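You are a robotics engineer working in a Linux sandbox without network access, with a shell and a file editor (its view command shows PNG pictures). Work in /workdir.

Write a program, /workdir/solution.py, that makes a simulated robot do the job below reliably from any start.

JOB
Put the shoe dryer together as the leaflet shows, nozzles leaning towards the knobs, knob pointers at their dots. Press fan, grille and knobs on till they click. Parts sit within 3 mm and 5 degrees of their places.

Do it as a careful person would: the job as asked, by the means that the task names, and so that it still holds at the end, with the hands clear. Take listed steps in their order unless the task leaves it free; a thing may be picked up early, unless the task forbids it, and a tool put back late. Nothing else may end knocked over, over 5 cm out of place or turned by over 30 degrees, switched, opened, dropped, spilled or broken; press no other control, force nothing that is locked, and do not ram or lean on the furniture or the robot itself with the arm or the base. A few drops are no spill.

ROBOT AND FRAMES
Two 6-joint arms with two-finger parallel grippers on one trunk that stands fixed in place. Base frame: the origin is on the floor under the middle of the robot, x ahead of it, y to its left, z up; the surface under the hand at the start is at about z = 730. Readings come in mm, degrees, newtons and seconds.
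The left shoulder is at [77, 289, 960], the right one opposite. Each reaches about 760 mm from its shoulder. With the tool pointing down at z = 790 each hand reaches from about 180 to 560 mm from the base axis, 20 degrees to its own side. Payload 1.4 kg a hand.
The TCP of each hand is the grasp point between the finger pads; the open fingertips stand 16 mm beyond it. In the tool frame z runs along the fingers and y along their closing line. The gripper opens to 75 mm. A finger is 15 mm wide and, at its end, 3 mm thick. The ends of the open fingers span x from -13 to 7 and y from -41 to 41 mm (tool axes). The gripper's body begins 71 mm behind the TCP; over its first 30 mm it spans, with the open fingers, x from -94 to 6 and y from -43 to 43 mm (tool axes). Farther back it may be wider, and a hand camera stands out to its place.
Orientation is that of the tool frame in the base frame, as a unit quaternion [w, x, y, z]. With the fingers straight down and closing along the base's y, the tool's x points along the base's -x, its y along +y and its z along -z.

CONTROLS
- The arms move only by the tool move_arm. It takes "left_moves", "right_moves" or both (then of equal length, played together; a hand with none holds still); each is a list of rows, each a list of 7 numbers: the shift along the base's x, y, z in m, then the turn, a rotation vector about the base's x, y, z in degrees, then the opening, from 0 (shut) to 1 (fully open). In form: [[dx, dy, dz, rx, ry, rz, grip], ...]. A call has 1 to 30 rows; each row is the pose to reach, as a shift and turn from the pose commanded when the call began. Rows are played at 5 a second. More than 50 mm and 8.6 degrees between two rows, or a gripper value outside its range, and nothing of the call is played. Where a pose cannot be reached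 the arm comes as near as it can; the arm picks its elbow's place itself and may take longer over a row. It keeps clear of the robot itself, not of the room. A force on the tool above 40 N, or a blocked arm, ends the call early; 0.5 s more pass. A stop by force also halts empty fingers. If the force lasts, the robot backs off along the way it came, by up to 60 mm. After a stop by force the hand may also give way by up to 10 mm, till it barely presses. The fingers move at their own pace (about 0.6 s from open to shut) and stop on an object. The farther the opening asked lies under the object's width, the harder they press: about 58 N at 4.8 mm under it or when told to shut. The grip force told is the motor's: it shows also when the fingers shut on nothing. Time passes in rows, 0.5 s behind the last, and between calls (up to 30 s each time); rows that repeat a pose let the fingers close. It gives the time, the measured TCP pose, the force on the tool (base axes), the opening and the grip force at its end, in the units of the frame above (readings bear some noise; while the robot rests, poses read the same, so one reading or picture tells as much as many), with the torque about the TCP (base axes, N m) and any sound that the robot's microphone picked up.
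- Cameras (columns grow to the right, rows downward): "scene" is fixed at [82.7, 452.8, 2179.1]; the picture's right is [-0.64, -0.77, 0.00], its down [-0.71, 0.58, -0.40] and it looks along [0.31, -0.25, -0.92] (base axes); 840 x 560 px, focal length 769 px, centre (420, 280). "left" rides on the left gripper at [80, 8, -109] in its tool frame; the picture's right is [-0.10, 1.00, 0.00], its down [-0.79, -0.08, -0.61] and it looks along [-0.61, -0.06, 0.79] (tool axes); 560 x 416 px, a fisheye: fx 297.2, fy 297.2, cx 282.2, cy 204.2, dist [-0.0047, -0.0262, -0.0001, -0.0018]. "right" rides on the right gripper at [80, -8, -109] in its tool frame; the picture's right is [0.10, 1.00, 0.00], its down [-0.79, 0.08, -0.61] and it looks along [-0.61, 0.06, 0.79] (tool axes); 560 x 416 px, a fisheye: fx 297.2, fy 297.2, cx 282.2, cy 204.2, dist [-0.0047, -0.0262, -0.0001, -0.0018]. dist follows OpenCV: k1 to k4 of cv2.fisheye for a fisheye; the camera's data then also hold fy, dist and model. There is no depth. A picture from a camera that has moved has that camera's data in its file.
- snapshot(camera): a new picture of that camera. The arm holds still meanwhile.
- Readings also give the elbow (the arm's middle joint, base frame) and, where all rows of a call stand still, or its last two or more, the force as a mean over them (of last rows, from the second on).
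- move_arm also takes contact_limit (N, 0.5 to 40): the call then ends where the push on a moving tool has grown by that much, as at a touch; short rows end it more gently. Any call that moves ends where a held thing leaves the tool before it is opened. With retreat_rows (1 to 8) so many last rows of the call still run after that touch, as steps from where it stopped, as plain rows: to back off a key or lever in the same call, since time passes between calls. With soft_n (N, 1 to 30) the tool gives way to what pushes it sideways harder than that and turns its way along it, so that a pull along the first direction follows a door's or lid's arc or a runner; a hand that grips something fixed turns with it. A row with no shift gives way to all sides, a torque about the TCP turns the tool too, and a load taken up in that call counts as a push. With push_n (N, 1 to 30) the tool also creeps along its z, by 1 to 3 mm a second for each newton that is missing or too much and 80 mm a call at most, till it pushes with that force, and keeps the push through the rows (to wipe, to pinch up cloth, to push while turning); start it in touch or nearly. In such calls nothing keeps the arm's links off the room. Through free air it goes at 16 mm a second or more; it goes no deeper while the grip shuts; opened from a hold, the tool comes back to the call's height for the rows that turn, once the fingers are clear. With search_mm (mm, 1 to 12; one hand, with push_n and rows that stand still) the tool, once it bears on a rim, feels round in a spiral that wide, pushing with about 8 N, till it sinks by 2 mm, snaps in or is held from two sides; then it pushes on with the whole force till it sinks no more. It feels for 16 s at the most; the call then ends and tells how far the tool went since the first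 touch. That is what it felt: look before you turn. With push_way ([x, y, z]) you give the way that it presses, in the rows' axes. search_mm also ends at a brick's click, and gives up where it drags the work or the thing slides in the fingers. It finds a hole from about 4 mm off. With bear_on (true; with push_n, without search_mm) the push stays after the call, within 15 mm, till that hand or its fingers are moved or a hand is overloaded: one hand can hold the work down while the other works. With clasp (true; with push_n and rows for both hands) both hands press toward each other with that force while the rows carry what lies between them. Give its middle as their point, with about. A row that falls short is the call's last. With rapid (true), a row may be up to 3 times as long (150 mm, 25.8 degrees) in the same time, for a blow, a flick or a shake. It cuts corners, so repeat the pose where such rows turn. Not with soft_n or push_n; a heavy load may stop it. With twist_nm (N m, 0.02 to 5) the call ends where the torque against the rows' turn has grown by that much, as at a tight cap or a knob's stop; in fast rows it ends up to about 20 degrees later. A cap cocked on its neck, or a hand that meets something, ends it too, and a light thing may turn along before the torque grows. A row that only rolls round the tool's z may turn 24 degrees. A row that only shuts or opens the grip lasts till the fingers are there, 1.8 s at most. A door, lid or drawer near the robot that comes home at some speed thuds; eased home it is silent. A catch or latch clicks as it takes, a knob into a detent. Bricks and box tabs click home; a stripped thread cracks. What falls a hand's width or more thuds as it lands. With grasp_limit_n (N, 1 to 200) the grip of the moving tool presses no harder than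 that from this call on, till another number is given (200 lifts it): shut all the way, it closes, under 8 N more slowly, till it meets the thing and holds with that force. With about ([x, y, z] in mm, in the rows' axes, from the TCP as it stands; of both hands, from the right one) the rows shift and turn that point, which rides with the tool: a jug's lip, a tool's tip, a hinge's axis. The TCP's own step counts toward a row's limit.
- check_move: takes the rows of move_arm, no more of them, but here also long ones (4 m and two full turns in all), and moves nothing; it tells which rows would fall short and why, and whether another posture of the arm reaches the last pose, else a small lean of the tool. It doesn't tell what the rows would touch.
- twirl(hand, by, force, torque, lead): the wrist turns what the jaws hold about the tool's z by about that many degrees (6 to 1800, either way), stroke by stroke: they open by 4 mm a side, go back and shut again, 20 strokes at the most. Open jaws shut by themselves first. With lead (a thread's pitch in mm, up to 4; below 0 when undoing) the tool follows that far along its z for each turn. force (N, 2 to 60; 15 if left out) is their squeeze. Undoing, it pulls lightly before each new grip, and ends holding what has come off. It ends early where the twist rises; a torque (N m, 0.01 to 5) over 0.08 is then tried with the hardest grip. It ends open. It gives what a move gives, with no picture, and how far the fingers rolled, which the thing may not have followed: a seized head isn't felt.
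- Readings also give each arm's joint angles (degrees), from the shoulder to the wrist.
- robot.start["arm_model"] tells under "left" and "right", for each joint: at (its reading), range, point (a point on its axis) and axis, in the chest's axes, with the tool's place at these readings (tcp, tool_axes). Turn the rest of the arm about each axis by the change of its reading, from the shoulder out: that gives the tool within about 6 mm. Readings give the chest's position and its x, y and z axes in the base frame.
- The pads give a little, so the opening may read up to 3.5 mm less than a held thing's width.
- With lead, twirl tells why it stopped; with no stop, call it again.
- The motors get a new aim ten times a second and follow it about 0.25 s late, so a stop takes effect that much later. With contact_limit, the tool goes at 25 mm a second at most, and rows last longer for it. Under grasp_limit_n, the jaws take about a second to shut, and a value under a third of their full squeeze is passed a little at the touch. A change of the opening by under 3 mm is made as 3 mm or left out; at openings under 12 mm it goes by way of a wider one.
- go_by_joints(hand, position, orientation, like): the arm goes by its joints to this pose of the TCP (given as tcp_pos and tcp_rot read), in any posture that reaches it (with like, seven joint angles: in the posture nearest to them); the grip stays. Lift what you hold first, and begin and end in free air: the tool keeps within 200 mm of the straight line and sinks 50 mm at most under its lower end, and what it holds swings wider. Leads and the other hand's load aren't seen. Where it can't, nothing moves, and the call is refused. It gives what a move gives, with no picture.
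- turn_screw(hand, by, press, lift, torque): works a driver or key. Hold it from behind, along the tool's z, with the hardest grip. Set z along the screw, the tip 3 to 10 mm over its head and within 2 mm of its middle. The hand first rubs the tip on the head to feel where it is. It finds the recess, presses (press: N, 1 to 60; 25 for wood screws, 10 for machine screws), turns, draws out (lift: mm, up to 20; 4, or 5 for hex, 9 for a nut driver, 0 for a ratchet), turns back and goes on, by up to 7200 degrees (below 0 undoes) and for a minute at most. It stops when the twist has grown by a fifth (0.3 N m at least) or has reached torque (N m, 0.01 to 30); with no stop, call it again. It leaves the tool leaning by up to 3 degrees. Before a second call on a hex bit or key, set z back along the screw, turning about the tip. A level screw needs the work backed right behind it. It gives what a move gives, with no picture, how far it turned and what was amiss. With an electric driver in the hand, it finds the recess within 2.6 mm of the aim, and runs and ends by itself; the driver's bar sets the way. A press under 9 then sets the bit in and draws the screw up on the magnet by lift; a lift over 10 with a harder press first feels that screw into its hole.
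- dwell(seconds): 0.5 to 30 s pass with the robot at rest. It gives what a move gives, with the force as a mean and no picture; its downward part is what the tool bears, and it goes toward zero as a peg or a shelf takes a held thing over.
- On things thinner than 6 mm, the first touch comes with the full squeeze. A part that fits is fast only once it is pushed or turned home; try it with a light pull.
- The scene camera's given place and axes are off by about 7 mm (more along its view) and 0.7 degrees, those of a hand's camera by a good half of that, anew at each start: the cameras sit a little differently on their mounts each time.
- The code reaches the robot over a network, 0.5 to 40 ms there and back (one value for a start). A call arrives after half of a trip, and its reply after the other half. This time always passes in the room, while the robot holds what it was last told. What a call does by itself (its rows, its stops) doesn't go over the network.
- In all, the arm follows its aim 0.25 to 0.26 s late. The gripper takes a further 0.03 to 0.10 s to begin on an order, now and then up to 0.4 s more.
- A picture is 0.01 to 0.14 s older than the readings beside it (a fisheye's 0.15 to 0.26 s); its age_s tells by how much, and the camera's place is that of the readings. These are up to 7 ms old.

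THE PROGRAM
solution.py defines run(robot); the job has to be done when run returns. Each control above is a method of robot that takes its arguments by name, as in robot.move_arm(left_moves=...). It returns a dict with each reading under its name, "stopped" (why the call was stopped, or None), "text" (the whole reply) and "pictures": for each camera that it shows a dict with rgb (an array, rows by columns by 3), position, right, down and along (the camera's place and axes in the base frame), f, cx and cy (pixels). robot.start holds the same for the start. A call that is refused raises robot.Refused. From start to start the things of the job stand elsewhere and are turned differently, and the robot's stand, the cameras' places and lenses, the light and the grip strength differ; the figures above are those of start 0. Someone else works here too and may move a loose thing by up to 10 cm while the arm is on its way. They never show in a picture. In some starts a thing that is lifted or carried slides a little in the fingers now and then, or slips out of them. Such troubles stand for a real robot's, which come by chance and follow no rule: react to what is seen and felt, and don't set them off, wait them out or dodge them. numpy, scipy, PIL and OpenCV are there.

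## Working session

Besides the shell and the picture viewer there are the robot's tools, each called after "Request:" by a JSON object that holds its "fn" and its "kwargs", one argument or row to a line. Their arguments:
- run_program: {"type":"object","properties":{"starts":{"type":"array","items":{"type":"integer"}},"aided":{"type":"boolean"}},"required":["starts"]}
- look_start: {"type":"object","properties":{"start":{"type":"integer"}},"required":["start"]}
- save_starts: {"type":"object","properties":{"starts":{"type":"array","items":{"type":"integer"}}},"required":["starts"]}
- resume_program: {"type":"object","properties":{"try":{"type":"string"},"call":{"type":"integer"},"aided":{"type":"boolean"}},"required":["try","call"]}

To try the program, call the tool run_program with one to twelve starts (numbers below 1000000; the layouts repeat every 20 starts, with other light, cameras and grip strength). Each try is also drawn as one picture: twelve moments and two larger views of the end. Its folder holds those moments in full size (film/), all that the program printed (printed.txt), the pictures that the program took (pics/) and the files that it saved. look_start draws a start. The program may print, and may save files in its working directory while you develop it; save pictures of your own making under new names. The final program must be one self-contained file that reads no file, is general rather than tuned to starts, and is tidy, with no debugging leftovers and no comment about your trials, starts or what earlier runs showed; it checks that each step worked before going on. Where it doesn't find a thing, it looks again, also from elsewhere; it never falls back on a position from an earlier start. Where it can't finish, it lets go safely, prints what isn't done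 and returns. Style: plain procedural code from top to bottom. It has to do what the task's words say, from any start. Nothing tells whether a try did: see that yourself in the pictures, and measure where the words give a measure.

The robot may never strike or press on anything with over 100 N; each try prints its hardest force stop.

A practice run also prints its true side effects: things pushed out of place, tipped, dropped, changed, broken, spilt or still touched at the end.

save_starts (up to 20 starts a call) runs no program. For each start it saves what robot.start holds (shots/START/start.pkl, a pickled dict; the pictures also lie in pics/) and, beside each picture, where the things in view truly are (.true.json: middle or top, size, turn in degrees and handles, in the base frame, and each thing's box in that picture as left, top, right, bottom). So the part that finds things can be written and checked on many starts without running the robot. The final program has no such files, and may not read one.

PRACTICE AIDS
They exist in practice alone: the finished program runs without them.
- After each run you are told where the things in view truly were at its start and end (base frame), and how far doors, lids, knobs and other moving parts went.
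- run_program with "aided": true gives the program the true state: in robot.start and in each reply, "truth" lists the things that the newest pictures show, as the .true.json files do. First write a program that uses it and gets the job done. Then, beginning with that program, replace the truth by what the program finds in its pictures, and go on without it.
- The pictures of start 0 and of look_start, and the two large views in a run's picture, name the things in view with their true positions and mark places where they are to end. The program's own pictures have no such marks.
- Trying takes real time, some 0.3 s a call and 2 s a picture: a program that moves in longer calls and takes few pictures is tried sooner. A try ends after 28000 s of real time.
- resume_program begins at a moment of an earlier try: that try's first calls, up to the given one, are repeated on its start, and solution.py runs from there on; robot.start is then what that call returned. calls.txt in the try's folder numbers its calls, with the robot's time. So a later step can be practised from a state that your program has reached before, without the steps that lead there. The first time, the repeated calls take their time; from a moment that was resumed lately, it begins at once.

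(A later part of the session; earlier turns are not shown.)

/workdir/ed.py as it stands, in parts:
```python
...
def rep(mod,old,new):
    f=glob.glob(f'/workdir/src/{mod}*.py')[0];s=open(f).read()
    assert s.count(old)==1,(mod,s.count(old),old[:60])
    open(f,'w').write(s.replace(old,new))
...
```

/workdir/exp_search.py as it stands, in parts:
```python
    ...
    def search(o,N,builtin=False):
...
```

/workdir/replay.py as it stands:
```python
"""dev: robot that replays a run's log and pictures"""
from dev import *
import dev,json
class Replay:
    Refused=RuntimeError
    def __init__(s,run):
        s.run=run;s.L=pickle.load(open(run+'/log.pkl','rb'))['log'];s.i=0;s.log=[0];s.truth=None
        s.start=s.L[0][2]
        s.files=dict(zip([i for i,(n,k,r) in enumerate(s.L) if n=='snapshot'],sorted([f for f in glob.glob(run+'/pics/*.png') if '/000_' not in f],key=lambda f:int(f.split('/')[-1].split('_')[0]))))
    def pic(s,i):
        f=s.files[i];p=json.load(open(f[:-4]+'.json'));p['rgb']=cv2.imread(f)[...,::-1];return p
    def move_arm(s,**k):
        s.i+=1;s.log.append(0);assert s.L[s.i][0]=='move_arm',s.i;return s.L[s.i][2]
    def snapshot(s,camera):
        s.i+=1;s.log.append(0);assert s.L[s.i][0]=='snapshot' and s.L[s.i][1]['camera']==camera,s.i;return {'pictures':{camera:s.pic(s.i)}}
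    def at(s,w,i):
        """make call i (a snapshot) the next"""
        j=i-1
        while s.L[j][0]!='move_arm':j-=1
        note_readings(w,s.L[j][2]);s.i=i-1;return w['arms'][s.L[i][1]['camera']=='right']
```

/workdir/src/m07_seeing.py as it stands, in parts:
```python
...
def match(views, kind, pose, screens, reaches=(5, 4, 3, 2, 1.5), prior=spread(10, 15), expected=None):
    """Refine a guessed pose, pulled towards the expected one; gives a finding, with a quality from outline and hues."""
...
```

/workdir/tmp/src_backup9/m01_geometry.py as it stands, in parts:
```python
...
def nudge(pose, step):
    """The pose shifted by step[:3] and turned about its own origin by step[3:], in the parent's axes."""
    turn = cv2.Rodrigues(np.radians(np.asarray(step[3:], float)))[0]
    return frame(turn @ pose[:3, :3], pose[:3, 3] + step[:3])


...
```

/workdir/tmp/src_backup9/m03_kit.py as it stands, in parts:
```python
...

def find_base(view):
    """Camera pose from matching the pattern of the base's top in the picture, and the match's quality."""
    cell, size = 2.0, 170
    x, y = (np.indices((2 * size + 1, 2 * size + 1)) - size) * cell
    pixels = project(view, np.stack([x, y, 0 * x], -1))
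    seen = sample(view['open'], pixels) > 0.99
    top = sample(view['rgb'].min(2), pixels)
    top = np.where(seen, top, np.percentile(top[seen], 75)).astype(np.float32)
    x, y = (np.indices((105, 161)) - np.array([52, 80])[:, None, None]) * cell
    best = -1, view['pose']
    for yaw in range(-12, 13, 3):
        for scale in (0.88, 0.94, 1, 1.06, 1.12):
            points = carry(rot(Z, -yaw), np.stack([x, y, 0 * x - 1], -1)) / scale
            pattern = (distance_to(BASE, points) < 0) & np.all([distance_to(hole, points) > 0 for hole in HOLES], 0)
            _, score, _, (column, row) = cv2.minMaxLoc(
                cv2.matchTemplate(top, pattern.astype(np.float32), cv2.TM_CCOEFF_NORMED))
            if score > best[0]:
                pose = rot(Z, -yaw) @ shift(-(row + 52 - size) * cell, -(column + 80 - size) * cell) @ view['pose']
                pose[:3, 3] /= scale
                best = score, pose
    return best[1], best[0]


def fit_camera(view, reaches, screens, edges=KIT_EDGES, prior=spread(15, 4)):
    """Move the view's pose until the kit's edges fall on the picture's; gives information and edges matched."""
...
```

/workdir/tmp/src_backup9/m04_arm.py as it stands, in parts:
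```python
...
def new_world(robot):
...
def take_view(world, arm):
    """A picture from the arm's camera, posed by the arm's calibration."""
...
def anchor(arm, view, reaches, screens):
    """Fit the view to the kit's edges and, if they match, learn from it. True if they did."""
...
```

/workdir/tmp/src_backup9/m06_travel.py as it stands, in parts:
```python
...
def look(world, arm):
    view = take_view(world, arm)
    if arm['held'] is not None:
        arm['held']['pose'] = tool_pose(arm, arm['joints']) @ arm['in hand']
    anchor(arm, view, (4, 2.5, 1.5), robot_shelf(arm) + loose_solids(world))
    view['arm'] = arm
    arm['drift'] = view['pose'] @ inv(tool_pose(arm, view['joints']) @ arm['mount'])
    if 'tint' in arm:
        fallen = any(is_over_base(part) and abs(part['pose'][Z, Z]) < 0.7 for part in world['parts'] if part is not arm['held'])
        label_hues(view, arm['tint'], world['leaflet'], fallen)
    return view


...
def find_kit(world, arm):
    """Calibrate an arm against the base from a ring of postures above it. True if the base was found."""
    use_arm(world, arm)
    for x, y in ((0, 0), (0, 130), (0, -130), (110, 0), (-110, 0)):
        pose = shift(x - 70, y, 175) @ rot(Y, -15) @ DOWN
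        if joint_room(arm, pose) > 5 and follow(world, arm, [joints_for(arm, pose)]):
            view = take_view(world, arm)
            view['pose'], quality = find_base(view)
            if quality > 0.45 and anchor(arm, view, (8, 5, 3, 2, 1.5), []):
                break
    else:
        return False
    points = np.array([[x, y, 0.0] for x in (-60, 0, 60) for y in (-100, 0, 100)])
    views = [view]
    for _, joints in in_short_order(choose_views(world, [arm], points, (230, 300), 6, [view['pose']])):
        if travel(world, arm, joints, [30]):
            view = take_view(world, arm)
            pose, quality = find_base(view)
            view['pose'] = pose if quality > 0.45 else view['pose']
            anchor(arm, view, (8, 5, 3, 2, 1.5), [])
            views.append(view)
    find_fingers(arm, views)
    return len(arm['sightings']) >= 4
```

View /workdir/tmp/v.png

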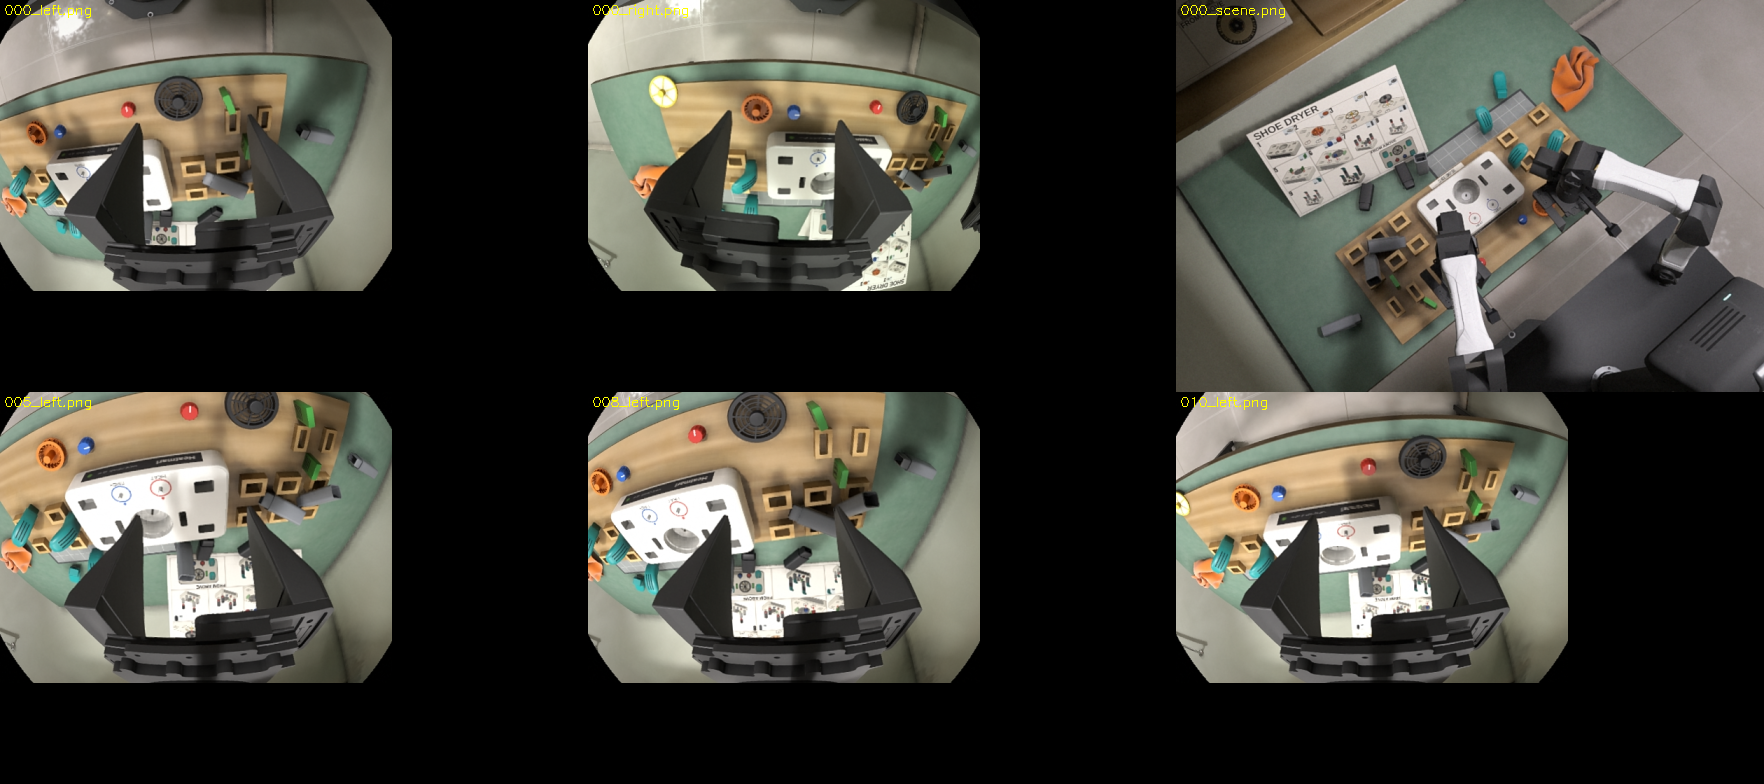

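```bash
cd /workdir && cat > tmp/e74.py <<'EOF'
from ed import *
rep('m03','''def find_base(view):
    """Camera pose from matching the pattern of the base's top in the picture, and the match's quality."""''','''def match_top(view):
    """Camera pose from matching the pattern of the base's top in the picture."""''')
rep('m03','''    return best[1], best[0]
''','''    return best[1]
''')
s=open('src/m03_kit.py').read().rstrip('\n')+'''


def find_base(view, random):
    """Give the view the pose at which most of the kit's edges match, trying from guesses round the pattern's match."""
    guess, fits = match_top(view), []
    for step in np.vstack([np.zeros(6), random.normal(0, [10, 10, 15, 3, 3, 3], (150, 6))]):
        trial = dict(view, pose=nudge(np.eye(4), step) @ guess)
        fits.append((fit_camera(trial, (8, 5, 3, 2, 1.5), [])[1:], trial['pose']))
        (_, share), best = max(fits, key=lambda fit: fit[0])
        guess = best if share > 0.2 else guess
        if share > 0.55:
            break
    view['pose'] = best if share > 0.4 else view['pose']
'''
open('src/m03_kit.py','w').write(s)
rep('m06','''            view['pose'], quality = find_base(view)
            if quality > 0.45 and anchor(arm, view, (8, 5, 3, 2, 1.5), []):
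''','''            find_base(view, world['random'])
            if anchor(arm, view, (4, 2.5, 1.5), []):
''')
rep('m06','''            view = take_view(world, arm)
            pose, quality = find_base(view)
            view['pose'] = pose if quality > 0.45 else view['pose']
            anchor(arm, view, (8, 5, 3, 2, 1.5), [])
            views.append(view)
''','''            views.append(take_view(world, arm))
            find_base(views[-1], world['random'])
            anchor(arm, views[-1], (4, 2.5, 1.5), [])
''')
EOF
PYTHONPATH=. python3 tmp/e74.py; cat > t83.py <<'EOF'
"""first views of saved runs through find_base"""
from replay import *
dev.note=lambda *a:None
for run in sys.argv[1:]:
    r=Replay(run);w=dev.new_world(r);out=[]
    idx=[i for i,(n,k,_) in enumerate(r.L) if n=='snapshot'][:3 if '112' in run else 1]
    for i in idx:
        arm=r.at(w,i);v=dev.take_view(w,arm);t=time.time();n=[0];f=dev.fit_camera
        def g(*a,**k):n[0]+=1;return f(*a,**k)
        dev.fit_camera=g;dev.find_base(v,w['random']);dev.fit_camera=f
        _,m,s=dev.fit_camera(v,(4,2.5,1.5),[]);out.append(f"{n[0]} tries {m} {s:.2f} {v['pose'][:3,3].round()} {time.time()-t:.1f}s")
    print(run,*out,flush=True)
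EOF
OMP_NUM_THREADS=1 python3 t83.py runs/033_start112 runs/033_start100 runs/033_start103 runs/033_start120 runs/030_* runs/031_* runs/029_* runs/028_*
```

```text
runs/033_start112 2 tries 417 0.81 [-245.   75.  255.] 0.3s 151 tries 30 0.06 [-177.  140.  253.] 1.5s 6 tries 320 0.76 [-345.   77.  253.] 0.3s
runs/033_start100 1 tries 440 0.84 [-211.   19.  262.] 0.4s
runs/033_start103 1 tries 417 0.81 [-200.   16.  255.] 0.3s
runs/033_start120 1 tries 376 0.72 [-212.   16.  265.] 0.3s
runs/030_start65 1 tries 329 0.91 [-106.  -30.  260.] 0.3s
runs/030_start72 2 tries 402 0.77 [-246.   73.  262.] 0.3s
runs/030_start77 1 tries 422 0.87 [-165.  -28.  267.] 0.3s
runs/030_start80 1 tries 437 0.85 [-208.   18.  257.] 0.3s
runs/031_start61 1 tries 419 0.86 [-156.  -31.  261.] 0.3s
runs/031_start62 1 tries 384 0.90 [-112.   69.  258.] 0.3s
runs/031_start63 1 tries 417 0.81 [-198.   20.  254.] 0.4s
runs/031_start64 1 tries 401 0.85 [-156.  -25.  265.] 0.3s
runs/031_start66 1 tries 464 0.88 [-203.   23.  268.] 0.3s
runs/031_start67 1 tries 340 0.76 [-148.  -73.  255.] 0.3s
runs/031_start68 1 tries 296 0.83 [-104.  -26.  264.] 0.3s
runs/031_start74 1 tries 389 0.78 [-200.  -17.  257.] 0.3s
runs/029_start57 1 tries 412 0.87 [-157.  -26.  255.] 0.3s
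runs/029_start58 1 tries 318 0.76 [-98.  27. 265.] 0.3s
runs/029_start59 1 tries 435 0.84 [-204.   24.  261.] 0.3s
runs/029_start60 1 tries 446 0.85 [-210.   18.  264.] 0.4s
runs/028_start51 1 tries 390 0.80 [-157.   14.  257.] 0.4s
runs/028_start53 1 tries 372 0.75 [-156.   22.  267.] 0.5s
runs/028_start54 1 tries 414 0.84 [-204.  -23.  261.] 0.3s
runs/028_start56 1 tries 408 0.87 [-160.  -30.  258.] 0.3s
```

```bash
cd /workdir && python3 sm.py 033_start120 | cut -c1-330
```

```text
== runs/033_start120
SLIDE long duct left [203.4 66.8 -56.2] [-20.8 12.0 0.0] [0.8 -0.1 -0.6] 167 closer#3(q0.57) closer#4(q0.52,t96/90)
lo> l @186 [179,81,-53] z-0.1 sk21 sl60: check#5(q0.43,t95/90) shut31/36,2N load#6(q0.25,e6,t91/83) load#7(q0.27,e5,t90/85) load#8(q0.39,e18,t68/85) slip#8
ca l @335 [29,345,-37] z1.0 sk0 sl25: check#27(q0.00)
ca l @353 [29,346,-37] z1.0 sk0 sl25: check#29(q0.00) load#30(q0.03) s2
lo> l @513 [216,118,-50] z0.0 sk41 sl125: check#57(q-0.03,e6)
lo> l @538 [218,126,-48] z0.0 sk15 sl130: load#61(q0.52,e3)
no> r @729 [-38,-369,-11] z1.0 sk0 sl16: closer#96(q-0.27,e50,t86/70) closer#97(q-0.34,e48,t78/70) found
no> r @786 [207,-231,-49] z0.1 sk0 sl130: load#99(q0.47,e5)
no> l @818 [-154,-106,-39] z0.1 sk0 sl55: shut22/20,1N load#106(q0.44,t6/2) s11 s10 load#110(q0.44,t2/8) s18 load#111(q0.50,e4,t5/9) load#112(q0.48,e5,t1/12) s13 load#113(q0.46,e6,t3/14) load#114(q0.49,e6,t1/14) s11 NOTPUT load#115(q0.46,e7,t14/5) load#116(q0.52,e5,t5/15) load#117(q0.52,e6,t2/11) s5 load#118(q0.44,e5,t1/13) load
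no> l @1415 [-128,174,-39] z0.1 sk0 sl61: shut22/20,1N load#154(q0.14,e8,t84/88) load#155(q0.30,e5,t7/2) load#156(q0.35,e5,t0/9) s5 correct load#157(q0.31,e6,t2/9) load#158(q0.34,e6,t1/9) s17 load#159(q0.36,e6,t1/7) load#160(q0.34,e5,t1/7) s18 load#161(q0.31,e5,t3/7) load#162(q0.43,e6,t2/8) s17 load#163(q0.38,e6) load#164(q0.37,
no> r @1750 [-82,-211,-39] z0.4 sk0 sl48: closer#183(q0.06,e17) closer#184(q0.52,e4,t93/87)
no l @1784 [-118,-292,-38] z-0.1 sk0 sl52: check#185(q0.09,e5,t94/87)
no l @1815 [-118,-295,-39] z0.1 sk0 sl55: check#189(q0.09) load#190(q0.18) load#191(q0.44,e4) slip#191 load#192(q0.51,e3) s5 load#193(q0.46,e5) load#194(q0.44,e6) s5 correct s6 seat#197(q0.39)
plain: fa du gr ca he ti lo lo lo lo sh sh
```

```bash
cd /workdir && grep -n "MOVE\|NOT PUT\|BASE\|plan \|NO \|correct\|STOP\|TOUCH\|base " runs/033_start120/notes.txt | sed -n '20,200p' | cut -c1-220
```

```text
120:MOVE heat knob left [-159.4 102.0 -49.9] 1.00 to [-59.5 31.8 0.5] 1.00 skew 0.00 slant 10.00 1 412 596.00
134:plan timer knob 2.24 [2.2]
135:MOVE timer knob right [-166.9 -80.4 -49.8] 1.00 to [-58.4 -32.2 0.5] 1.00 skew 0.00 slant 10.00 1 441 629.09
151:plan long duct 1.38 [2.9 1.4 2.0 inf]
152:MOVE long duct left [-43.1 343.4 -7.5] 1.00 to [45.3 99.6 -18.0] 1.00 skew 0.00 slant 30.00 1 479 680.81
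166:plan long duct 8.27 [2.9 inf inf]
167:MOVE long duct left [215.6 118.2 -50.5] 0.02 to [-175.0 20.5 -40.1] -0.00 skew 41.04 slant 125.00 2 513 731.23
171:base left [-0.4 0.7 0.2 0.0 -0.0 -0.0] 75 1
172:base left [0.0 0.4 0.0 -0.0 0.0 0.1] 58 1
173:base left [-0.2 -0.3 -0.1 0.0 -0.0 -0.0] 63 1
174:base right [0.4 0.7 0.1 0.0 0.0 0.2] 51 1
175:plan long duct 4.96 [2.9 inf inf]
176:MOVE long duct left [218.0 126.1 -48.4] 0.01 to [-182.5 3.4 -40.1] 0.00 skew 15.00 slant 130.00 2 538 769.78
184:plan long duct 1.68 [3.2 inf 1.7]
185:MOVE long duct right [-161.9 -46.8 -40.6] -0.01 to [48.8 -96.3 -18.0] 1.00 skew 0.00 slant 55.00 1 569 808.01
195:plan long duct 1.37 [1.9 1.4]
196:MOVE long duct left [99.4 389.1 -7.6] 1.00 to [-52.7 97.9 -18.0] 1.00 skew 0.00 slant 25.00 1 599 843.02
208:plan long duct 1.92 [1.9]
209:MOVE long duct right [-128.4 -153.7 -44.7] -0.00 to [-49.2 -98.1 -18.0] 1.00 skew 0.00 slant 70.00 1 634 879.83
222:plan short duct 1.41 [1.4 1.4]
223:MOVE short duct left [-91.3 240.1 -17.3] 1.00 to [45.3 99.6 67.0] 1.00 skew 0.00 slant 35.00 1 670 919.12
233:plan short duct 1.41 [1.4]
234:MOVE short duct right [-187.9 213.3 -17.3] 1.00 to [48.8 -96.3 67.0] 1.00 skew 0.00 slant 35.00 1 699 948.50
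244:plan nozzle 6.63 [inf inf 2.8 inf]
245:MOVE nozzle right [-38.0 -369.1 -11.2] 1.00 to [-93.2 -252.0 -50.4] 0.82 skew 0.00 slant 16.00 2 729 1005.98
255:plan nozzle 5.89 [inf 2.8 inf inf]
256:MOVE nozzle right [207.3 -231.2 -49.3] 0.05 to [-161.8 -150.4 -37.4] 0.00 skew 0.00 slant 130.00 3 786 1085.32
264:plan nozzle 4.08 [4.2 2.8 inf inf]
265:MOVE nozzle left [-154.2 -105.6 -38.6] 0.05 to [-6.0 345.0 -56.0] 1.00 skew 0.00 slant 55.30 2 818 1145.26
353:NOT PUT nozzle 
455:NOT PUT nozzle 
548:NOT PUT nozzle 
596:correct nozzle -2.78 -0.82
599:NO ROOM nozzle [0.2 -1.1 -0.6 2.2 1.4 -2.6] [-1.8 -1.8]
600:NOT PUT nozzle 
608:base right [0.4 0.7 -0.0 -0.0 -0.0 0.3] 22 101
609:base right [0.3 0.1 -0.0 0.0 -0.0 0.1] 40 1
610:base right [0.1 0.4 0.0 -0.0 -0.0 0.1] 19 101
611:base left [0.1 -0.1 -0.0 0.0 -0.0 -0.0] 19 101
614:plan nozzle 3.56 [2.8 inf inf 3.7]
615:MOVE nozzle left [-128.0 174.4 -38.8] 0.05 to [79.0 345.0 -56.0] 1.00 skew 0.00 slant 61.47 2 1415 1863.73
629:correct nozzle -5.02 -0.80
713:NOT PUT nozzle 
817:base left [0.3 0.8 0.0 0.0 -0.0 0.0] 29 101
818:base left [0.3 0.7 0.0 -0.0 -0.0 0.3] 17 101
819:base left [0.3 -0.2 0.0 -0.0 -0.0 -0.2] 23 101
820:base left [0.5 0.1 0.0 -0.0 0.0 -0.4] 21 101
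823:plan nozzle 7.08 [2.8 inf inf 1.8]
824:MOVE nozzle right [-82.5 -210.7 -39.4] 0.36 to [-80.1 -310.1 -50.4] 0.82 skew 0.00 slant 48.00 2 1750 2294.25
833:plan nozzle 3.37 [2.8 inf 3.4 1.8]
834:MOVE nozzle left [-118.0 -291.9 -37.9] -0.05 to [45.3 99.6 127.0] 1.00 skew 0.00 slant 52.50 1 1784 2340.53
837:base left [0.3 0.0 0.0 -0.0 -0.0 0.0] 30 101
838:base left [0.4 -0.6 0.0 -0.0 -0.0 0.1] 19 101
839:base right [0.5 1.1 0.0 0.0 -0.0 0.2] 21 101
840:base right [0.5 -0.9 0.0 0.0 -0.0 0.1] 27 1
843:plan nozzle 3.51 [2.8 inf 3.5 1.8]
844:MOVE nozzle left [-118.1 -295.1 -38.8] 0.05 to [45.3 99.6 127.0] 1.00 skew 0.00 slant 55.30 1 1815 2386.58
866:correct nozzle 4.63 -0.75
```

```bash
cd /workdir && cat tv.py | head -30; python3 tv.py runs/033_start120 104 105 106 107 108 110 111 112 113 114 115 116 -r -s300 -c6
```

```text
"""tv.py run idx... : tiles of recorded fits (and raw crops with -r, full with -f)"""
from dev import *
run=glob.glob(f'runs/{sys.argv[1]}*')[0] if '/' not in sys.argv[1] else sys.argv[1];T=pickle.load(open(run+'/tiles.pkl','rb'));ims=[];lab=[]
size=int(([a[2:] for a in sys.argv if a.startswith('-s')]+[330])[0]);cols=int(([a[2:] for a in sys.argv if a.startswith('-c')]+[4])[0])
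for i in [int(a) for a in sys.argv[2:] if a[0]!='-']:
    tag,kind,pose,v=T[i];v=full_view(v)
    if '-f' in sys.argv:ims.append(bgr(v));lab.append(i);continue
    ims.append(tile2(v,kind,pose,size));lab.append(f'{i} {tag}')
    if '-r' in sys.argv:
        al=project(v,carry(pose,SHAPES[kind]['inside']));c=np.clip((al.max(0)+al.min(0))/2,0,[559,415]);w=int(min((al.max(0)-al.min(0)).max(),300)*.65)+5
        ims.append(cv2.resize(cv2.getRectSubPix(bgr(v),(2*w,2*w),(float(c[0]),float(c[1]))),(size,size),interpolation=cv2.INTER_CUBIC));lab.append('')
mont(ims,cols,'tmp/v.png',labels=lab)
```

View /workdir/tmp/v.png

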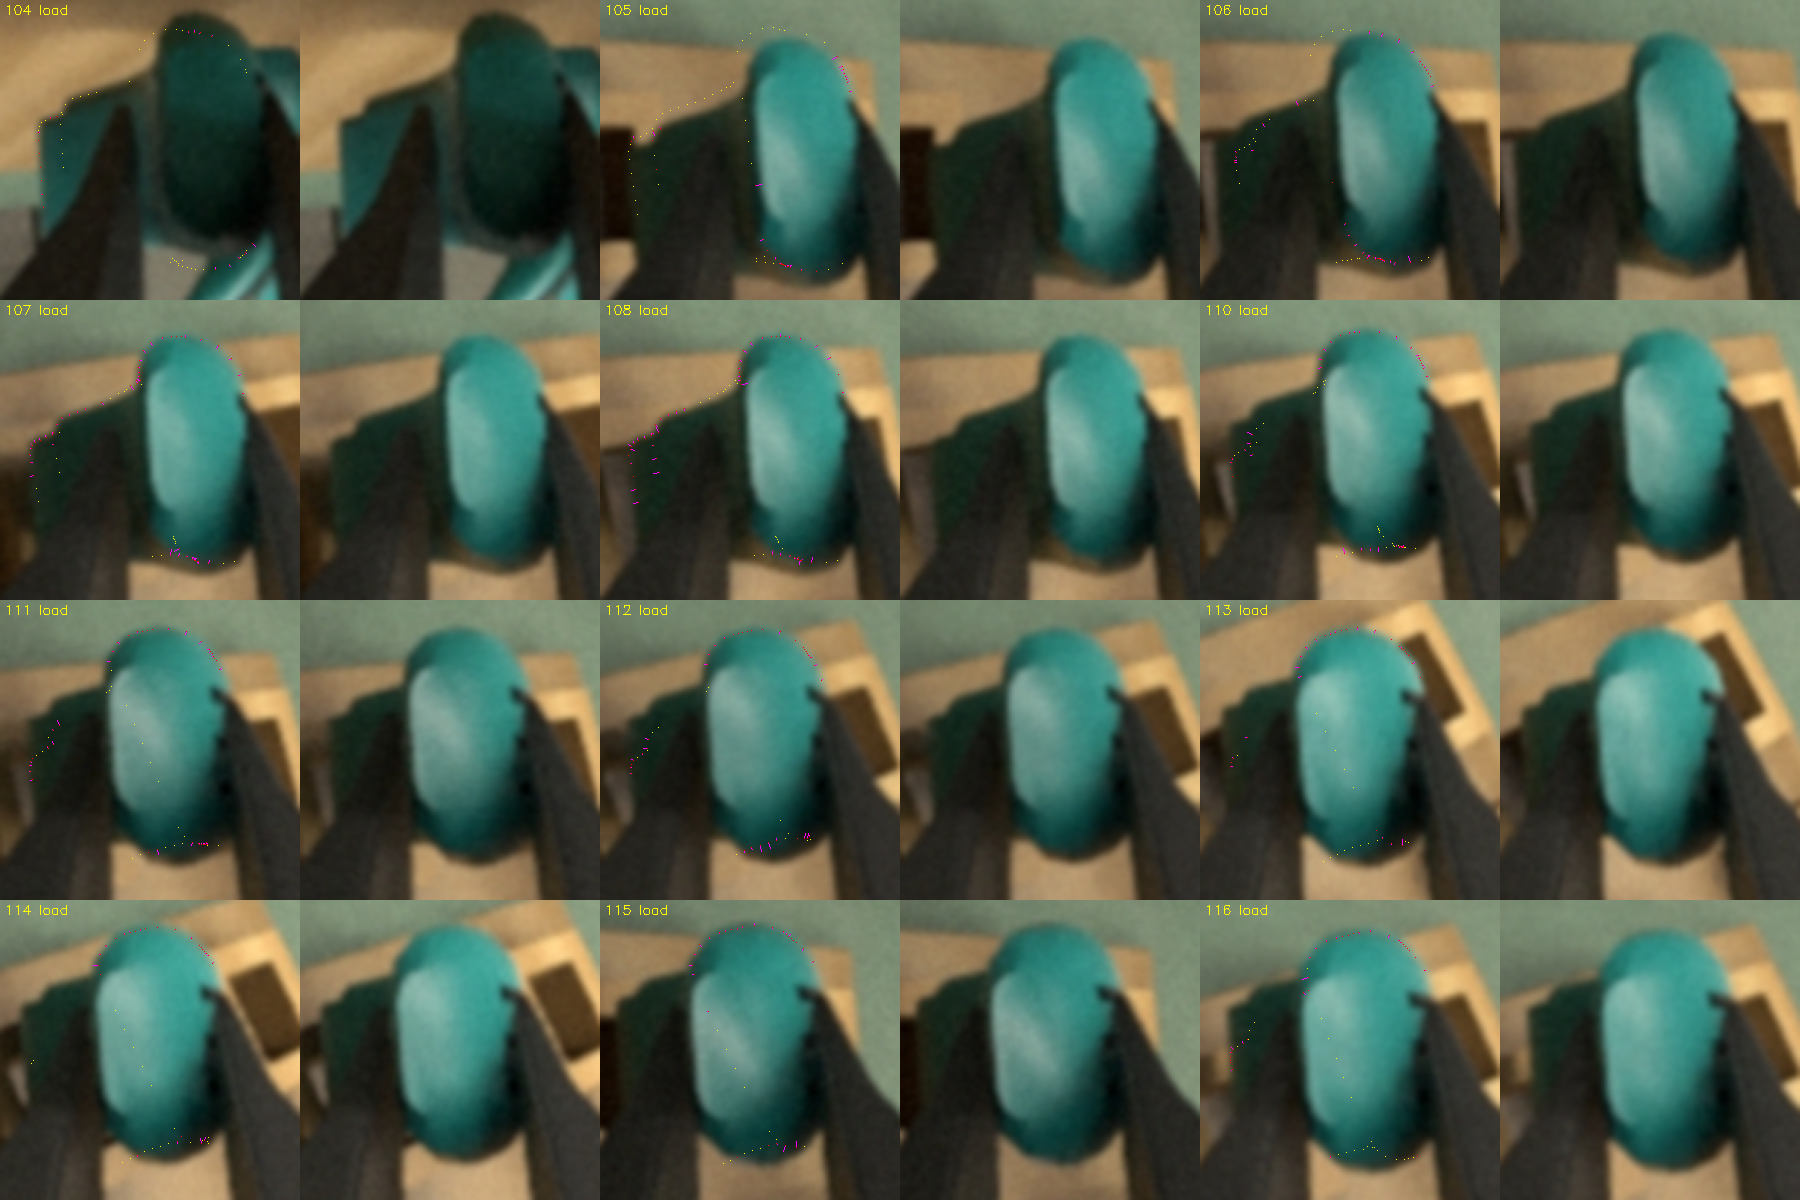

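```bash
cd /workdir && sed -n '18,62p' runs/033_start120/notes.txt | cut -c1-230; python3 sm.py 033_start100 033_start103 | cut -c1-300
```

```text
closer short duct [0.6 -0.2 -0.1 -0.1 -0.1 -1.2] 0.68 6 ERR[0.4 0.1 0.2] tilt 0/0 #0
closer short duct [0.6 -0.0 -0.2 -0.0 -0.3 -0.7] 0.74 8 ERR[0.2 0.3 0.2] tilt 0/0 #1
found short duct [-187.9 213.3 -17.3] 1.00 0.84
found long duct [215.6 118.2 -50.5] 0.02 0.84
early long duct [203.4 66.8 -56.2]
SLIDE long duct left [203.4 66.8 -56.2] [-20.8 12.0 0.0] [0.8 -0.1 -0.6] 167
check long duct [0.6 0.3 0.5 -0.1 -1.0 -0.4] 0.46 0.52 ERR[1.0 -0.1 0.8] tilt 89/90 #2
slid long duct [0.8 -1.1 -3.2 -0.1 -0.3 0.3] [2.4 -1.4 3.5]
closer long duct [-8.5 3.6 0.7 1.6 -1.2 0.9] 0.57 3 ERR[0.1 -0.8 1.8] tilt 89/90 #3
closer long duct [84.4 -43.9 6.1 80.6 155.4 4.0] 0.52 5 ERR[1.4 -1.6 1.3] tilt 96/90 #4
early long duct [178.7 80.9 -52.8]
MOVE long duct left [178.7 80.9 -52.8] -0.10 to [-108.3 -194.0 -44.1] -0.00 skew 20.52 slant 60.00 2 186 352.84
check long duct [0.2 0.1 -1.0 0.5 0.9 -0.2] 0.35 0.43 ERR[1.6 -1.4 1.2] tilt 95/90 #5
shut long duct 30.70 35.60 [-0.8 -1.5 -0.1] [-1.8 0.6 0.7]
load long duct [-1.3 -6.5 -1.2 2.0 -0.1 0.6] 0.23 0.25  1 ERR[2.5 -5.3 1.6] tilt 91/83 #6
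route 8 7.63 3.87 140.00 69.30 [128.0 109.9 -21.4] [-158.8 -104.1 1.3]
load long duct [0.3 -0.4 -0.1 1.8 -0.3 -0.9] 0.20 0.27  1 ERR[-2.9 -3.3 -1.6] tilt 90/85 #7
load long duct [27.8 -0.7 22.9 -0.2 22.4 0.6] 0.42 0.39 SLIPPED 1 ERR[-6.8 4.5 -15.7] tilt 68/85 #8
closer long duct [-45.9 83.1 0.8 154.0 91.8 11.0] 0.68 3 ERR[-0.2 -0.4 0.9] tilt 90/90 #9
closer long duct [-45.9 83.3 0.2 -154.3 -92.7 -2.1] 0.78 5 ERR[0.2 0.0 0.1] tilt 90/90 #10
plan fan wheel 1.98 [2.0]
MOVE fan wheel right [-161.6 -228.0 -49.1] 1.00 to [21.0 0.0 -38.5] 1.00 skew 0.00 slant 25.00 1 227 408.71
check fan wheel [0.2 0.5 -0.0 -0.3 0.1 0.3] 0.66 0.82 ERR[0.4 0.4 0.4] tilt 0/0 #11
shut fan wheel 14.30 15.30 [0.3 -0.9 0.6] [0.2 0.4 1.1]
load fan wheel [0.2 -0.0 -0.3 -0.1 0.0 0.0] 0.52 0.65  1 ERR[1.1 0.4 -0.3] tilt 1/1 #12
route 6 2.41 2.48 47.05 57.24 [-166.6 -224.1 2.6] [17.0 -1.0 47.0]
load fan wheel [0.2 -0.2 -0.2 -0.0 -0.0 0.0] 0.58 0.72  1 ERR[-0.6 -1.6 0.5] tilt 0/1 #13
load fan wheel [0.0 -0.0 -0.0 0.0 0.5 -0.0] 0.51 0.65  1 ERR[0.5 -1.2 1.6] tilt 0/0 #14
landed fan wheel [1.6 -1.5 0.1 0.1 -0.2 -0.2] [-4.0 -2.7 3.6]
loaded fan wheel [0.5 0.0 -0.1 -0.2 0.1 -0.1]
  stroke 2 -0.26 [0.7 -2.8 0.1 -0.3 0.2] [3.6 3.0 3.6] 1.20 [0.0 0.0]
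  stroke 3 3.38 [-3.8 3.6 0.0 0.8 0.2] [-3.5 -4.0 1.1] 1.08 [0.5 -0.1]
  stroke 4 9.91 [-0.4 -1.4 -0.4 1.0 0.2] [-1.7 1.3 1.2] 1.04 [1.1 -0.5]
  stroke 5 11.82 [-0.8 0.5 -0.1 0.7 0.3] [0.0 1.0 8.8] 1.04 [1.1 -0.5]
  press 8 [-2.4 1.6 0.7 0.1 0.5 0.5] [-3.4 -1.7 7.4] []
  press 11 [-2.7 0.9 0.1 0.1 0.3 0.5] [-0.3 -0.8 11.5] []
  press 14 [-3.1 -0.5 -0.8 -0.0 0.8 0.4] [-3.3 -2.2 14.1] []
  press 17 [-5.3 -0.0 -2.7 -0.2 1.1 0.6] [-1.7 -1.2 17.1] ['snap']
seat fan wheel [-0.8 0.8 -0.7 0.1 -0.5 0.0] 0.61 0.66 rivals [2.7 2.6 2.6 3.4] ERR[1.1 -1.2 -0.7] tilt 0/0 #15
plan dust filter 2.17 [2.2]
MOVE dust filter right [-146.2 -356.4 -53.9] 1.00 to [21.0 0.0 -10.0] 1.00 skew 0.00 slant 25.00 1 264 445.14
check dust filter [0.5 0.6 -0.7 -0.3 -0.1 -0.0] 0.69 0.86 ERR[0.7 0.1 -0.3] tilt 0/0 #16
shut dust filter 14.60 14.98 [0.3 -0.5 -0.1] [-0.5 0.4 0.7]
load dust filter [-2.2 -0.4 -0.7 -0.1 0.1 0.0] 0.68 0.80  1 ERR[0.6 -0.1 -0.1] tilt 0/0 #17
route 7 3.36 3.48 61.38 71.07 [-151.2 -358.2 -8.6] [14.8 -1.3 41.3]
== runs/033_start100
SLIDE long duct left [203.0 66.1 -54.9] [-0.0 -44.0 0.0] [0.8 -0.2 -0.6] 108 closer#1(q0.12,e30,t86/90)
lo> l @127 [182,42,-53] z-0.0 sk30 sl135: check#3(q-0.05,e3)
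SLIDE long duct left [180.7 43.4 -53.4] [-6.9 39.4 0.0] [0.8 -0.3 -0.6] 153 closer#7(q0.56) closer#8(q0.58)
SLIDE long duct left [215.2 116.2 -50.6] [-31.5 54.6 0.0] [0.7 -0.2 -0.6] 172 check#9(q0.27,e5)
fa r @188 [-161,-228,-49] z1.0 sk0 sl25: MISSED
ca l @316 [29,346,-37] z1.0 sk0 sl25: check#29(q0.00)
ca l @334 [29,346,-37] z1.0 sk0 sl25: check#31(q0.00) load#32(q0.13) s2
ca l @363 [134,209,-48] z1.0 sk0 sl45: s11 s5
lo> l @505 [175,90,-54] z0.0 sk21 sl125: load#58(q0.52,e17,t106/80) slip#58 load#59(q0.62,e20,t89/62) load#60(q0.61,e22,t90/63) closer#61(q0.15,e7) closer#62(q0.58,e18)
lo> l @573 [216,123,-50] z0.1 sk30 sl125: check#68(q0.09) load#69(q0.52,e13,t102/82) slip#69 load#70(q0.62,e14,t90/69) load#71(q0.67,e14,t90/69)
lo r @664 [-148,-81,-44] z-0.0 sk0 sl65: check#83(q0.52,e18) load#84(q0.30,e18) load#85(q0.38,e18,t1/179) load#86(q0.39,e18,t0/180) seat#87(q0.11,e21,t2/180) seat#88(q0.16,e20,t0/180) seat#89(q0.19,e18,t1/180)
no l @875 [-86,192,-39] z0.0 sk0 sl61: shut23/20,1N load#119(q0.35,e3) s1
no> r @941 [207,-231,-49] z0.0 sk0 sl130: load#129(q0.39,e4)
no> l @972 [-156,120,-38] z0.1 sk0 sl55: load#134(q0.29,e4) load#135(q0.40,e5) load#136(q0.43,e4) s2
plain: fa du gr he ti lo lo lo lo> lo sh sh no> no no no
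== runs/033_start103
fa r @81 [171,-196,-60] z1.0 sk0 sl40: load#1(q0.42,e5) s4
gr l @155 [-131,195,-50] z1.0 sk0 sl30: slip#11 s11 s7
ca l @258 [-41,337,-37] z1.0 sk0 sl45: s18
ti> r @347 [-208,-57,-57] z0.0 sk0 sl90: load#35(q0.58,e4) closer#38(q0.83,e3)
lo> l @482 [164,317,-50] z-0.1 sk0 sl125: load#57(q0.58,e8,t109/95) slip#57 load#58(q0.59,e10,t90/77) load#59(q0.68,e10,t91/77)
lo l @549 [146,397,-19] z1.0 sk0 sl35: load#69(q0.62,e3) load#70(q0.61,e4) s2
lo> l @583 [171,184,-36] z0.5 sk0 sl100: check#72(q0.26)
lo> l @601 [171,184,-36] z0.5 sk14 sl95: load#75(q0.42,e3)
sh l @695 [36,249,-17] z1.0 sk0 sl65: load#93(q0.48,t0/4) s2
no> r @721 [119,-280,-11] z1.0 sk21 sl19: STOP( stopped in row 20 (right hand): the held thing left the too) NOTPUT LOST found
no> r @757 [38,-241,-11] z1.0 sk0 sl21: closer#102(q-0.16,e30,t94/87) closer#103(q-0.18,e31,t94/87) found
no> l @810 [-108,-124,-39] z0.1 sk21 sl61: load#105(q0.25,e10) load#106(q0.38,e11,t2/10) load#107(q0.38,e9,t2/9) s11 load#108(q0.41,e8,t3/7) load#109(q0.43,e8) s17 correct load#110(q0.44,e6,t1/6) load#111(q0.37,e6) s17 load#112(q0.43,e6,t2/6) load#113(q0.39,e7,t2/8) s19 correct load#114(q0.42,e5) lo
no> r @1054 [15,-343,-29] z0.6 sk0 sl35: load#125(q0.50,e3) load#126(q0.48,e3) closer#128(q-0.19,e24,t95/70) closer#129(q-0.16,e27,t91/70) found
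no> r @1107 [-38,-210,-11] z1.0 sk0 sl21: closer#135(q0.12,e10) found
no> l @1159 [-111,-167,-40] z0.3 sk0 sl28: load#139(q0.16,e3)
no l @1192 [-80,189,-39] z0.1 sk0 sl55: load#143(q0.44,e3) s10 seat#145(q0.41)
no> r @1237 [-46,-280,-11] z1.0 sk0 sl55: load#148(q0.54,e3) s1
no> l @1272 [-126,-246,-39] z0.1 sk21 sl58: load#153(q0.20,e5) load#154(q0.46,e4) load#155(q0.44,e6) s11 load#156(q0.46,e4) load#157(q0.46,e5) s9
plain: du ca he ti lo> lo lo lo sh no no no
```

```bash
cd /workdir && grep -n "BASE MOVED" runs/033_*/notes.txt runs/031_*/notes.txt runs/030_*/notes.txt; cat > t84.py <<'EOF'
"""nozzle insertions by grasp"""
import glob,re,sys,collections
rows=[]
for f in sorted(glob.glob('runs/02[5-9]_*/notes.txt')+glob.glob('runs/03*/notes.txt')):
    txt=open(f).read()
    for blk in re.split(r'\n(?=MOVE |SLIDE )',txt):
        m=re.match(r'MOVE nozzle (\w+) \[(.*?)\] (\S+) to \[(.*?)\] (\S+) skew (\S+) slant (\S+)',blk)
        if not m or 'landed' not in blk:continue
        sh=re.search(r'shut nozzle (\S+) (\S+)',blk);to=list(map(float,m[4].split()))
        first=blk.split('NOT PUT')[0]
        rows.append((round(float(sh[2])),round(float(m[7])),'holder' if to[2]<0 else 'goal',round(float(m[3]),1),round(float(m[6])),first.count('landed'),first.count('stroke'),'FAIL' if 'NOT PUT' in blk else '',f.split('/')[1]))
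g=collections.defaultdict(list)
for r in rows:g[r[:3]].append(r)
for k in sorted(g):print(k,' '.join(f"{r[5]}/{r[6]}{r[7]}"+(f"s{r[4]}" if r[4] else '') for r in g[k]))
EOF
python3 t84.py
```

```text
runs/033_start120/notes.txt:95:BASE MOVED 4 -1.93 0.79 1.01
(18, 72, 'goal') 5/32FAIL 1/1
(20, 44, 'goal') 4/25 1/1
(20, 48, 'goal') 2/12
(20, 50, 'goal') 1/1 1/1 1/1
(20, 55, 'goal') 1/1 1/1 5/0FAIL 1/1s15 1/1 1/1 1/0 1/1 1/10 3/16
(20, 55, 'holder') 1/2 1/1 1/2 1/1 5/63FAIL
(20, 58, 'goal') 1/1 1/4 3/11 1/0 1/0
(20, 58, 'holder') 1/5 2/20s21
(20, 61, 'goal') 1/1 1/1 1/1 1/1 5/79FAILs21 2/12s15 1/9 1/0 1/1
(20, 61, 'holder') 5/84FAILs21 5/72FAIL
(20, 65, 'goal') 1/0 5/16FAIL 3/21 1/1 1/11
(27, 60, 'goal') 1/5
(27, 65, 'goal') 1/15
(27, 70, 'goal') 1/1 5/0
(27, 81, 'goal') 1/13
(28, 60, 'goal') 1/17 3/21
(28, 65, 'goal') 5/85FAIL
(35, 20, 'holder') 1/1
(38, 0, 'holder') 1/2s21 1/5s21
(39, 11, 'holder') 1/6 1/1 1/6 1/1 1/6
(40, 1, 'holder') 1/6s14
(40, 19, 'holder') 5/48FAILs21
(40, 21, 'goal') 2/5 1/6
(40, 21, 'holder') 1/4s14 1/11s14
(40, 26, 'goal') 1/1 1/1 4/7 1/1 1/1 1/1
(40, 26, 'holder') 1/4
(40, 29, 'goal') 1/1 5/4FAIL 1/1
(40, 31, 'goal') 1/1 1/1 1/1 1/1 1/1 1/1 1/1 1/1 1/1 1/1 1/4 1/4 1/1 1/1 1/1 1/1 1/4 1/1 1/1 1/1 1/1 1/4 1/1 1/1
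(40, 34, 'goal') 1/1s15
(40, 36, 'goal') 1/1 1/1 1/1 1/1
(40, 39, 'goal') 1/1 5/0FAIL 1/1 1/1 1/1 1/1
(40, 41, 'goal') 1/1 1/1
(40, 44, 'goal') 1/1 1/1
(40, 49, 'goal') 1/1 1/1 1/1 1/1
(40, 51, 'goal') 1/1 1/1
(40, 54, 'goal') 1/1 1/1
(40, 59, 'goal') 1/1
(40, 66, 'goal') 5/0FAIL
(41, 16, 'goal') 1/1
(41, 17, 'goal') 1/1 1/6
(41, 21, 'goal') 1/1 1/1 1/1
(41, 36, 'goal') 1/1
(41, 41, 'goal') 0/0FAILs15
```

```bash
cd /workdir && sed -n '62,100p' runs/033_start120/notes.txt | cut -c1-200; cat t79.py
```

```text
route 7 3.36 3.48 61.38 71.07 [-151.2 -358.2 -8.6] [14.8 -1.3 41.3]
load dust filter [-0.1 -0.0 0.4 -0.0 -0.1 -0.0] 0.71 0.86  1 ERR[1.6 -1.2 0.6] tilt 0/0 #18
load dust filter [-0.0 0.0 0.3 -0.1 0.1 0.0] 0.73 0.88  1 ERR[1.8 -1.0 1.3] tilt 0/0 #19
landed dust filter [-2.4 1.2 -6.4 -0.1 0.5 0.3] [1.3 1.2 1.8]
  stroke 2 9.25 [-2.0 1.3 -0.0 0.3 0.2] [0.4 0.7 7.5] 1.20 [0.0 0.0]
seat dust filter [-0.8 0.9 -0.7 0.1 -0.8 -0.0] 0.62 0.69 rivals [7.1 6.9 7.0] ERR[2.2 -1.1 -0.8] tilt 1/0 #20
seat dust filter [-1.2 0.3 0.3 0.4 -0.1 0.0] 0.65 0.85 rivals [7.9 7.9 6.3] ERR[1.8 -1.8 0.2] tilt 0/0 #21
plan grille 1.81 [1.8]
MOVE grille left [-184.6 288.4 -50.1] 1.00 to [21.0 0.0 -5.8] 1.00 skew 0.00 slant 30.00 1 300 480.30
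check grille [0.5 -0.6 -0.1 -0.8 0.6 -0.0] 0.58 0.70 ERR[0.5 -0.1 -0.8] tilt 1/0 #22
shut grille 20.40 19.80 [0.2 0.8 0.3] [-1.3 0.5 2.6]
load grille [0.3 -0.1 -0.0 -0.0 -0.4 0.0] 0.52 0.61  1 ERR[1.2 -0.4 -1.1] tilt 1/0 #23
route 6 4.02 3.73 77.59 94.06 [-186.8 291.9 -2.0] [17.7 3.4 57.3]
load grille [0.1 0.0 0.1 -0.0 -0.3 0.0] 0.41 0.54  1 #24
load grille [-0.1 -0.0 -0.1 -0.1 0.2 0.1] 0.56 0.72  1 #25
landed grille [-0.0 1.8 -0.9 0.3 0.1 0.1] [2.4 -2.3 5.4]
loaded grille [-0.7 0.7 -1.3 0.3 0.2 0.0]
  stroke 2 4.06 [-1.1 -3.2 0.3 0.6 -0.0] [-1.6 2.1 3.9] 1.20 [0.0 0.0]
  press 8 [-0.9 -1.5 -0.6 0.2 -0.4 -0.1] [-2.7 1.8 8.2] []
  press 11 [-1.5 -0.1 -1.5 0.2 0.1 -0.0] [-4.0 3.3 11.9] []
  press 14 [-2.1 -1.1 -1.8 0.4 0.0 -0.1] [1.2 -0.7 15.9] []
  press 17 [-3.2 0.9 -3.2 0.5 0.3 -0.1] [-0.4 1.3 16.4] []
  press 20 [-2.8 1.8 -3.7 0.5 0.2 0.1] [-1.0 0.6 19.7] []
  press 23 [-5.7 2.7 -7.0 0.8 0.7 -0.0] [-1.5 1.5 21.7] ['snap']
seat grille [0.7 -0.6 -0.2 -0.7 -0.9 -0.0] 0.51 0.70 rivals [4.8] #26
plan cartridge 2.10 [2.1 1.9]
MOVE cartridge left [29.2 345.2 -37.0] 1.00 to [17.0 58.0 -28.0] 1.00 skew 0.00 slant 25.00 1 335 513.40
check cartridge [0.0 0.0 0.0 0.0 0.0 0.0] 0.00 0.00 ERR[0.2 -0.2 -0.3] tilt 0/0 #27
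closer cartridge [-0.1 0.8 -0.2 0.9 -0.0 0.1] 0.83 3 ERR[0.1 0.3 -0.4] tilt 1/0 #28
base left [-2.1 0.9 -0.0 -0.0 -0.0 1.0] 145 1
base left [-1.7 0.9 -0.2 0.0 0.0 1.0] 115 1
base right [-2.0 1.0 -0.1 -0.0 0.0 1.0] 168 1
base right [-2.0 0.4 -0.2 -0.0 -0.0 1.0] 107 1
BASE MOVED 4 -1.93 0.79 1.01
plan cartridge 2.01 [2.0 1.9]
MOVE cartridge left [29.1 345.7 -37.2] 1.00 to [14.0 59.1 -28.0] 1.00 skew 0.00 slant 25.00 1 353 533.67
check cartridge [0.0 0.0 0.0 0.0 0.0 0.0] 0.00 0.00 ERR[0.1 0.3 -0.4] tilt 1/0 #29
shut cartridge 35.00 35.80 [-0.6 -0.6 -0.0] [-0.9 -0.2 0.1]
load cartridge [-0.3 0.0 -0.2 -0.0 -0.0 0.0] 0.04 0.03  1 ERR[0.2 -0.1 -0.3] tilt 1/1 #30
"""when did things change place (from truth in snapshots)"""
from dev import *
run='runs/'+sys.argv[1];L=pickle.load(open(run+'/log.pkl','rb'))['log'];w=pickle.load(open(run+'/world.pkl','rb'))
o=np.mean([inv(a['stand'])[:3,3] for a in w['arms']],0);o=np.array([round((o[0]-399)/50)*50+399,round((o[1]+59)/50)*50-59,799.])
near=np.array(list(map(float,sys.argv[3:5])));last=None
for i,(n,k,r) in enumerate(L):
    T=[t for t in (r.get('truth') or []) if TN.get(t['name'],t['name'])==sys.argv[2] and norm((np.array(t['centre'])-o)[:2]-near)<float(sys.argv[5])]
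    if T:
        cur=[(tuple((np.array(t['centre'])-o).round()),t['tilt']) for t in T]
        if cur!=last:print(i,'(last seen before at',locals().get('seen'),')',cur)
        last=cur;seen=i
```

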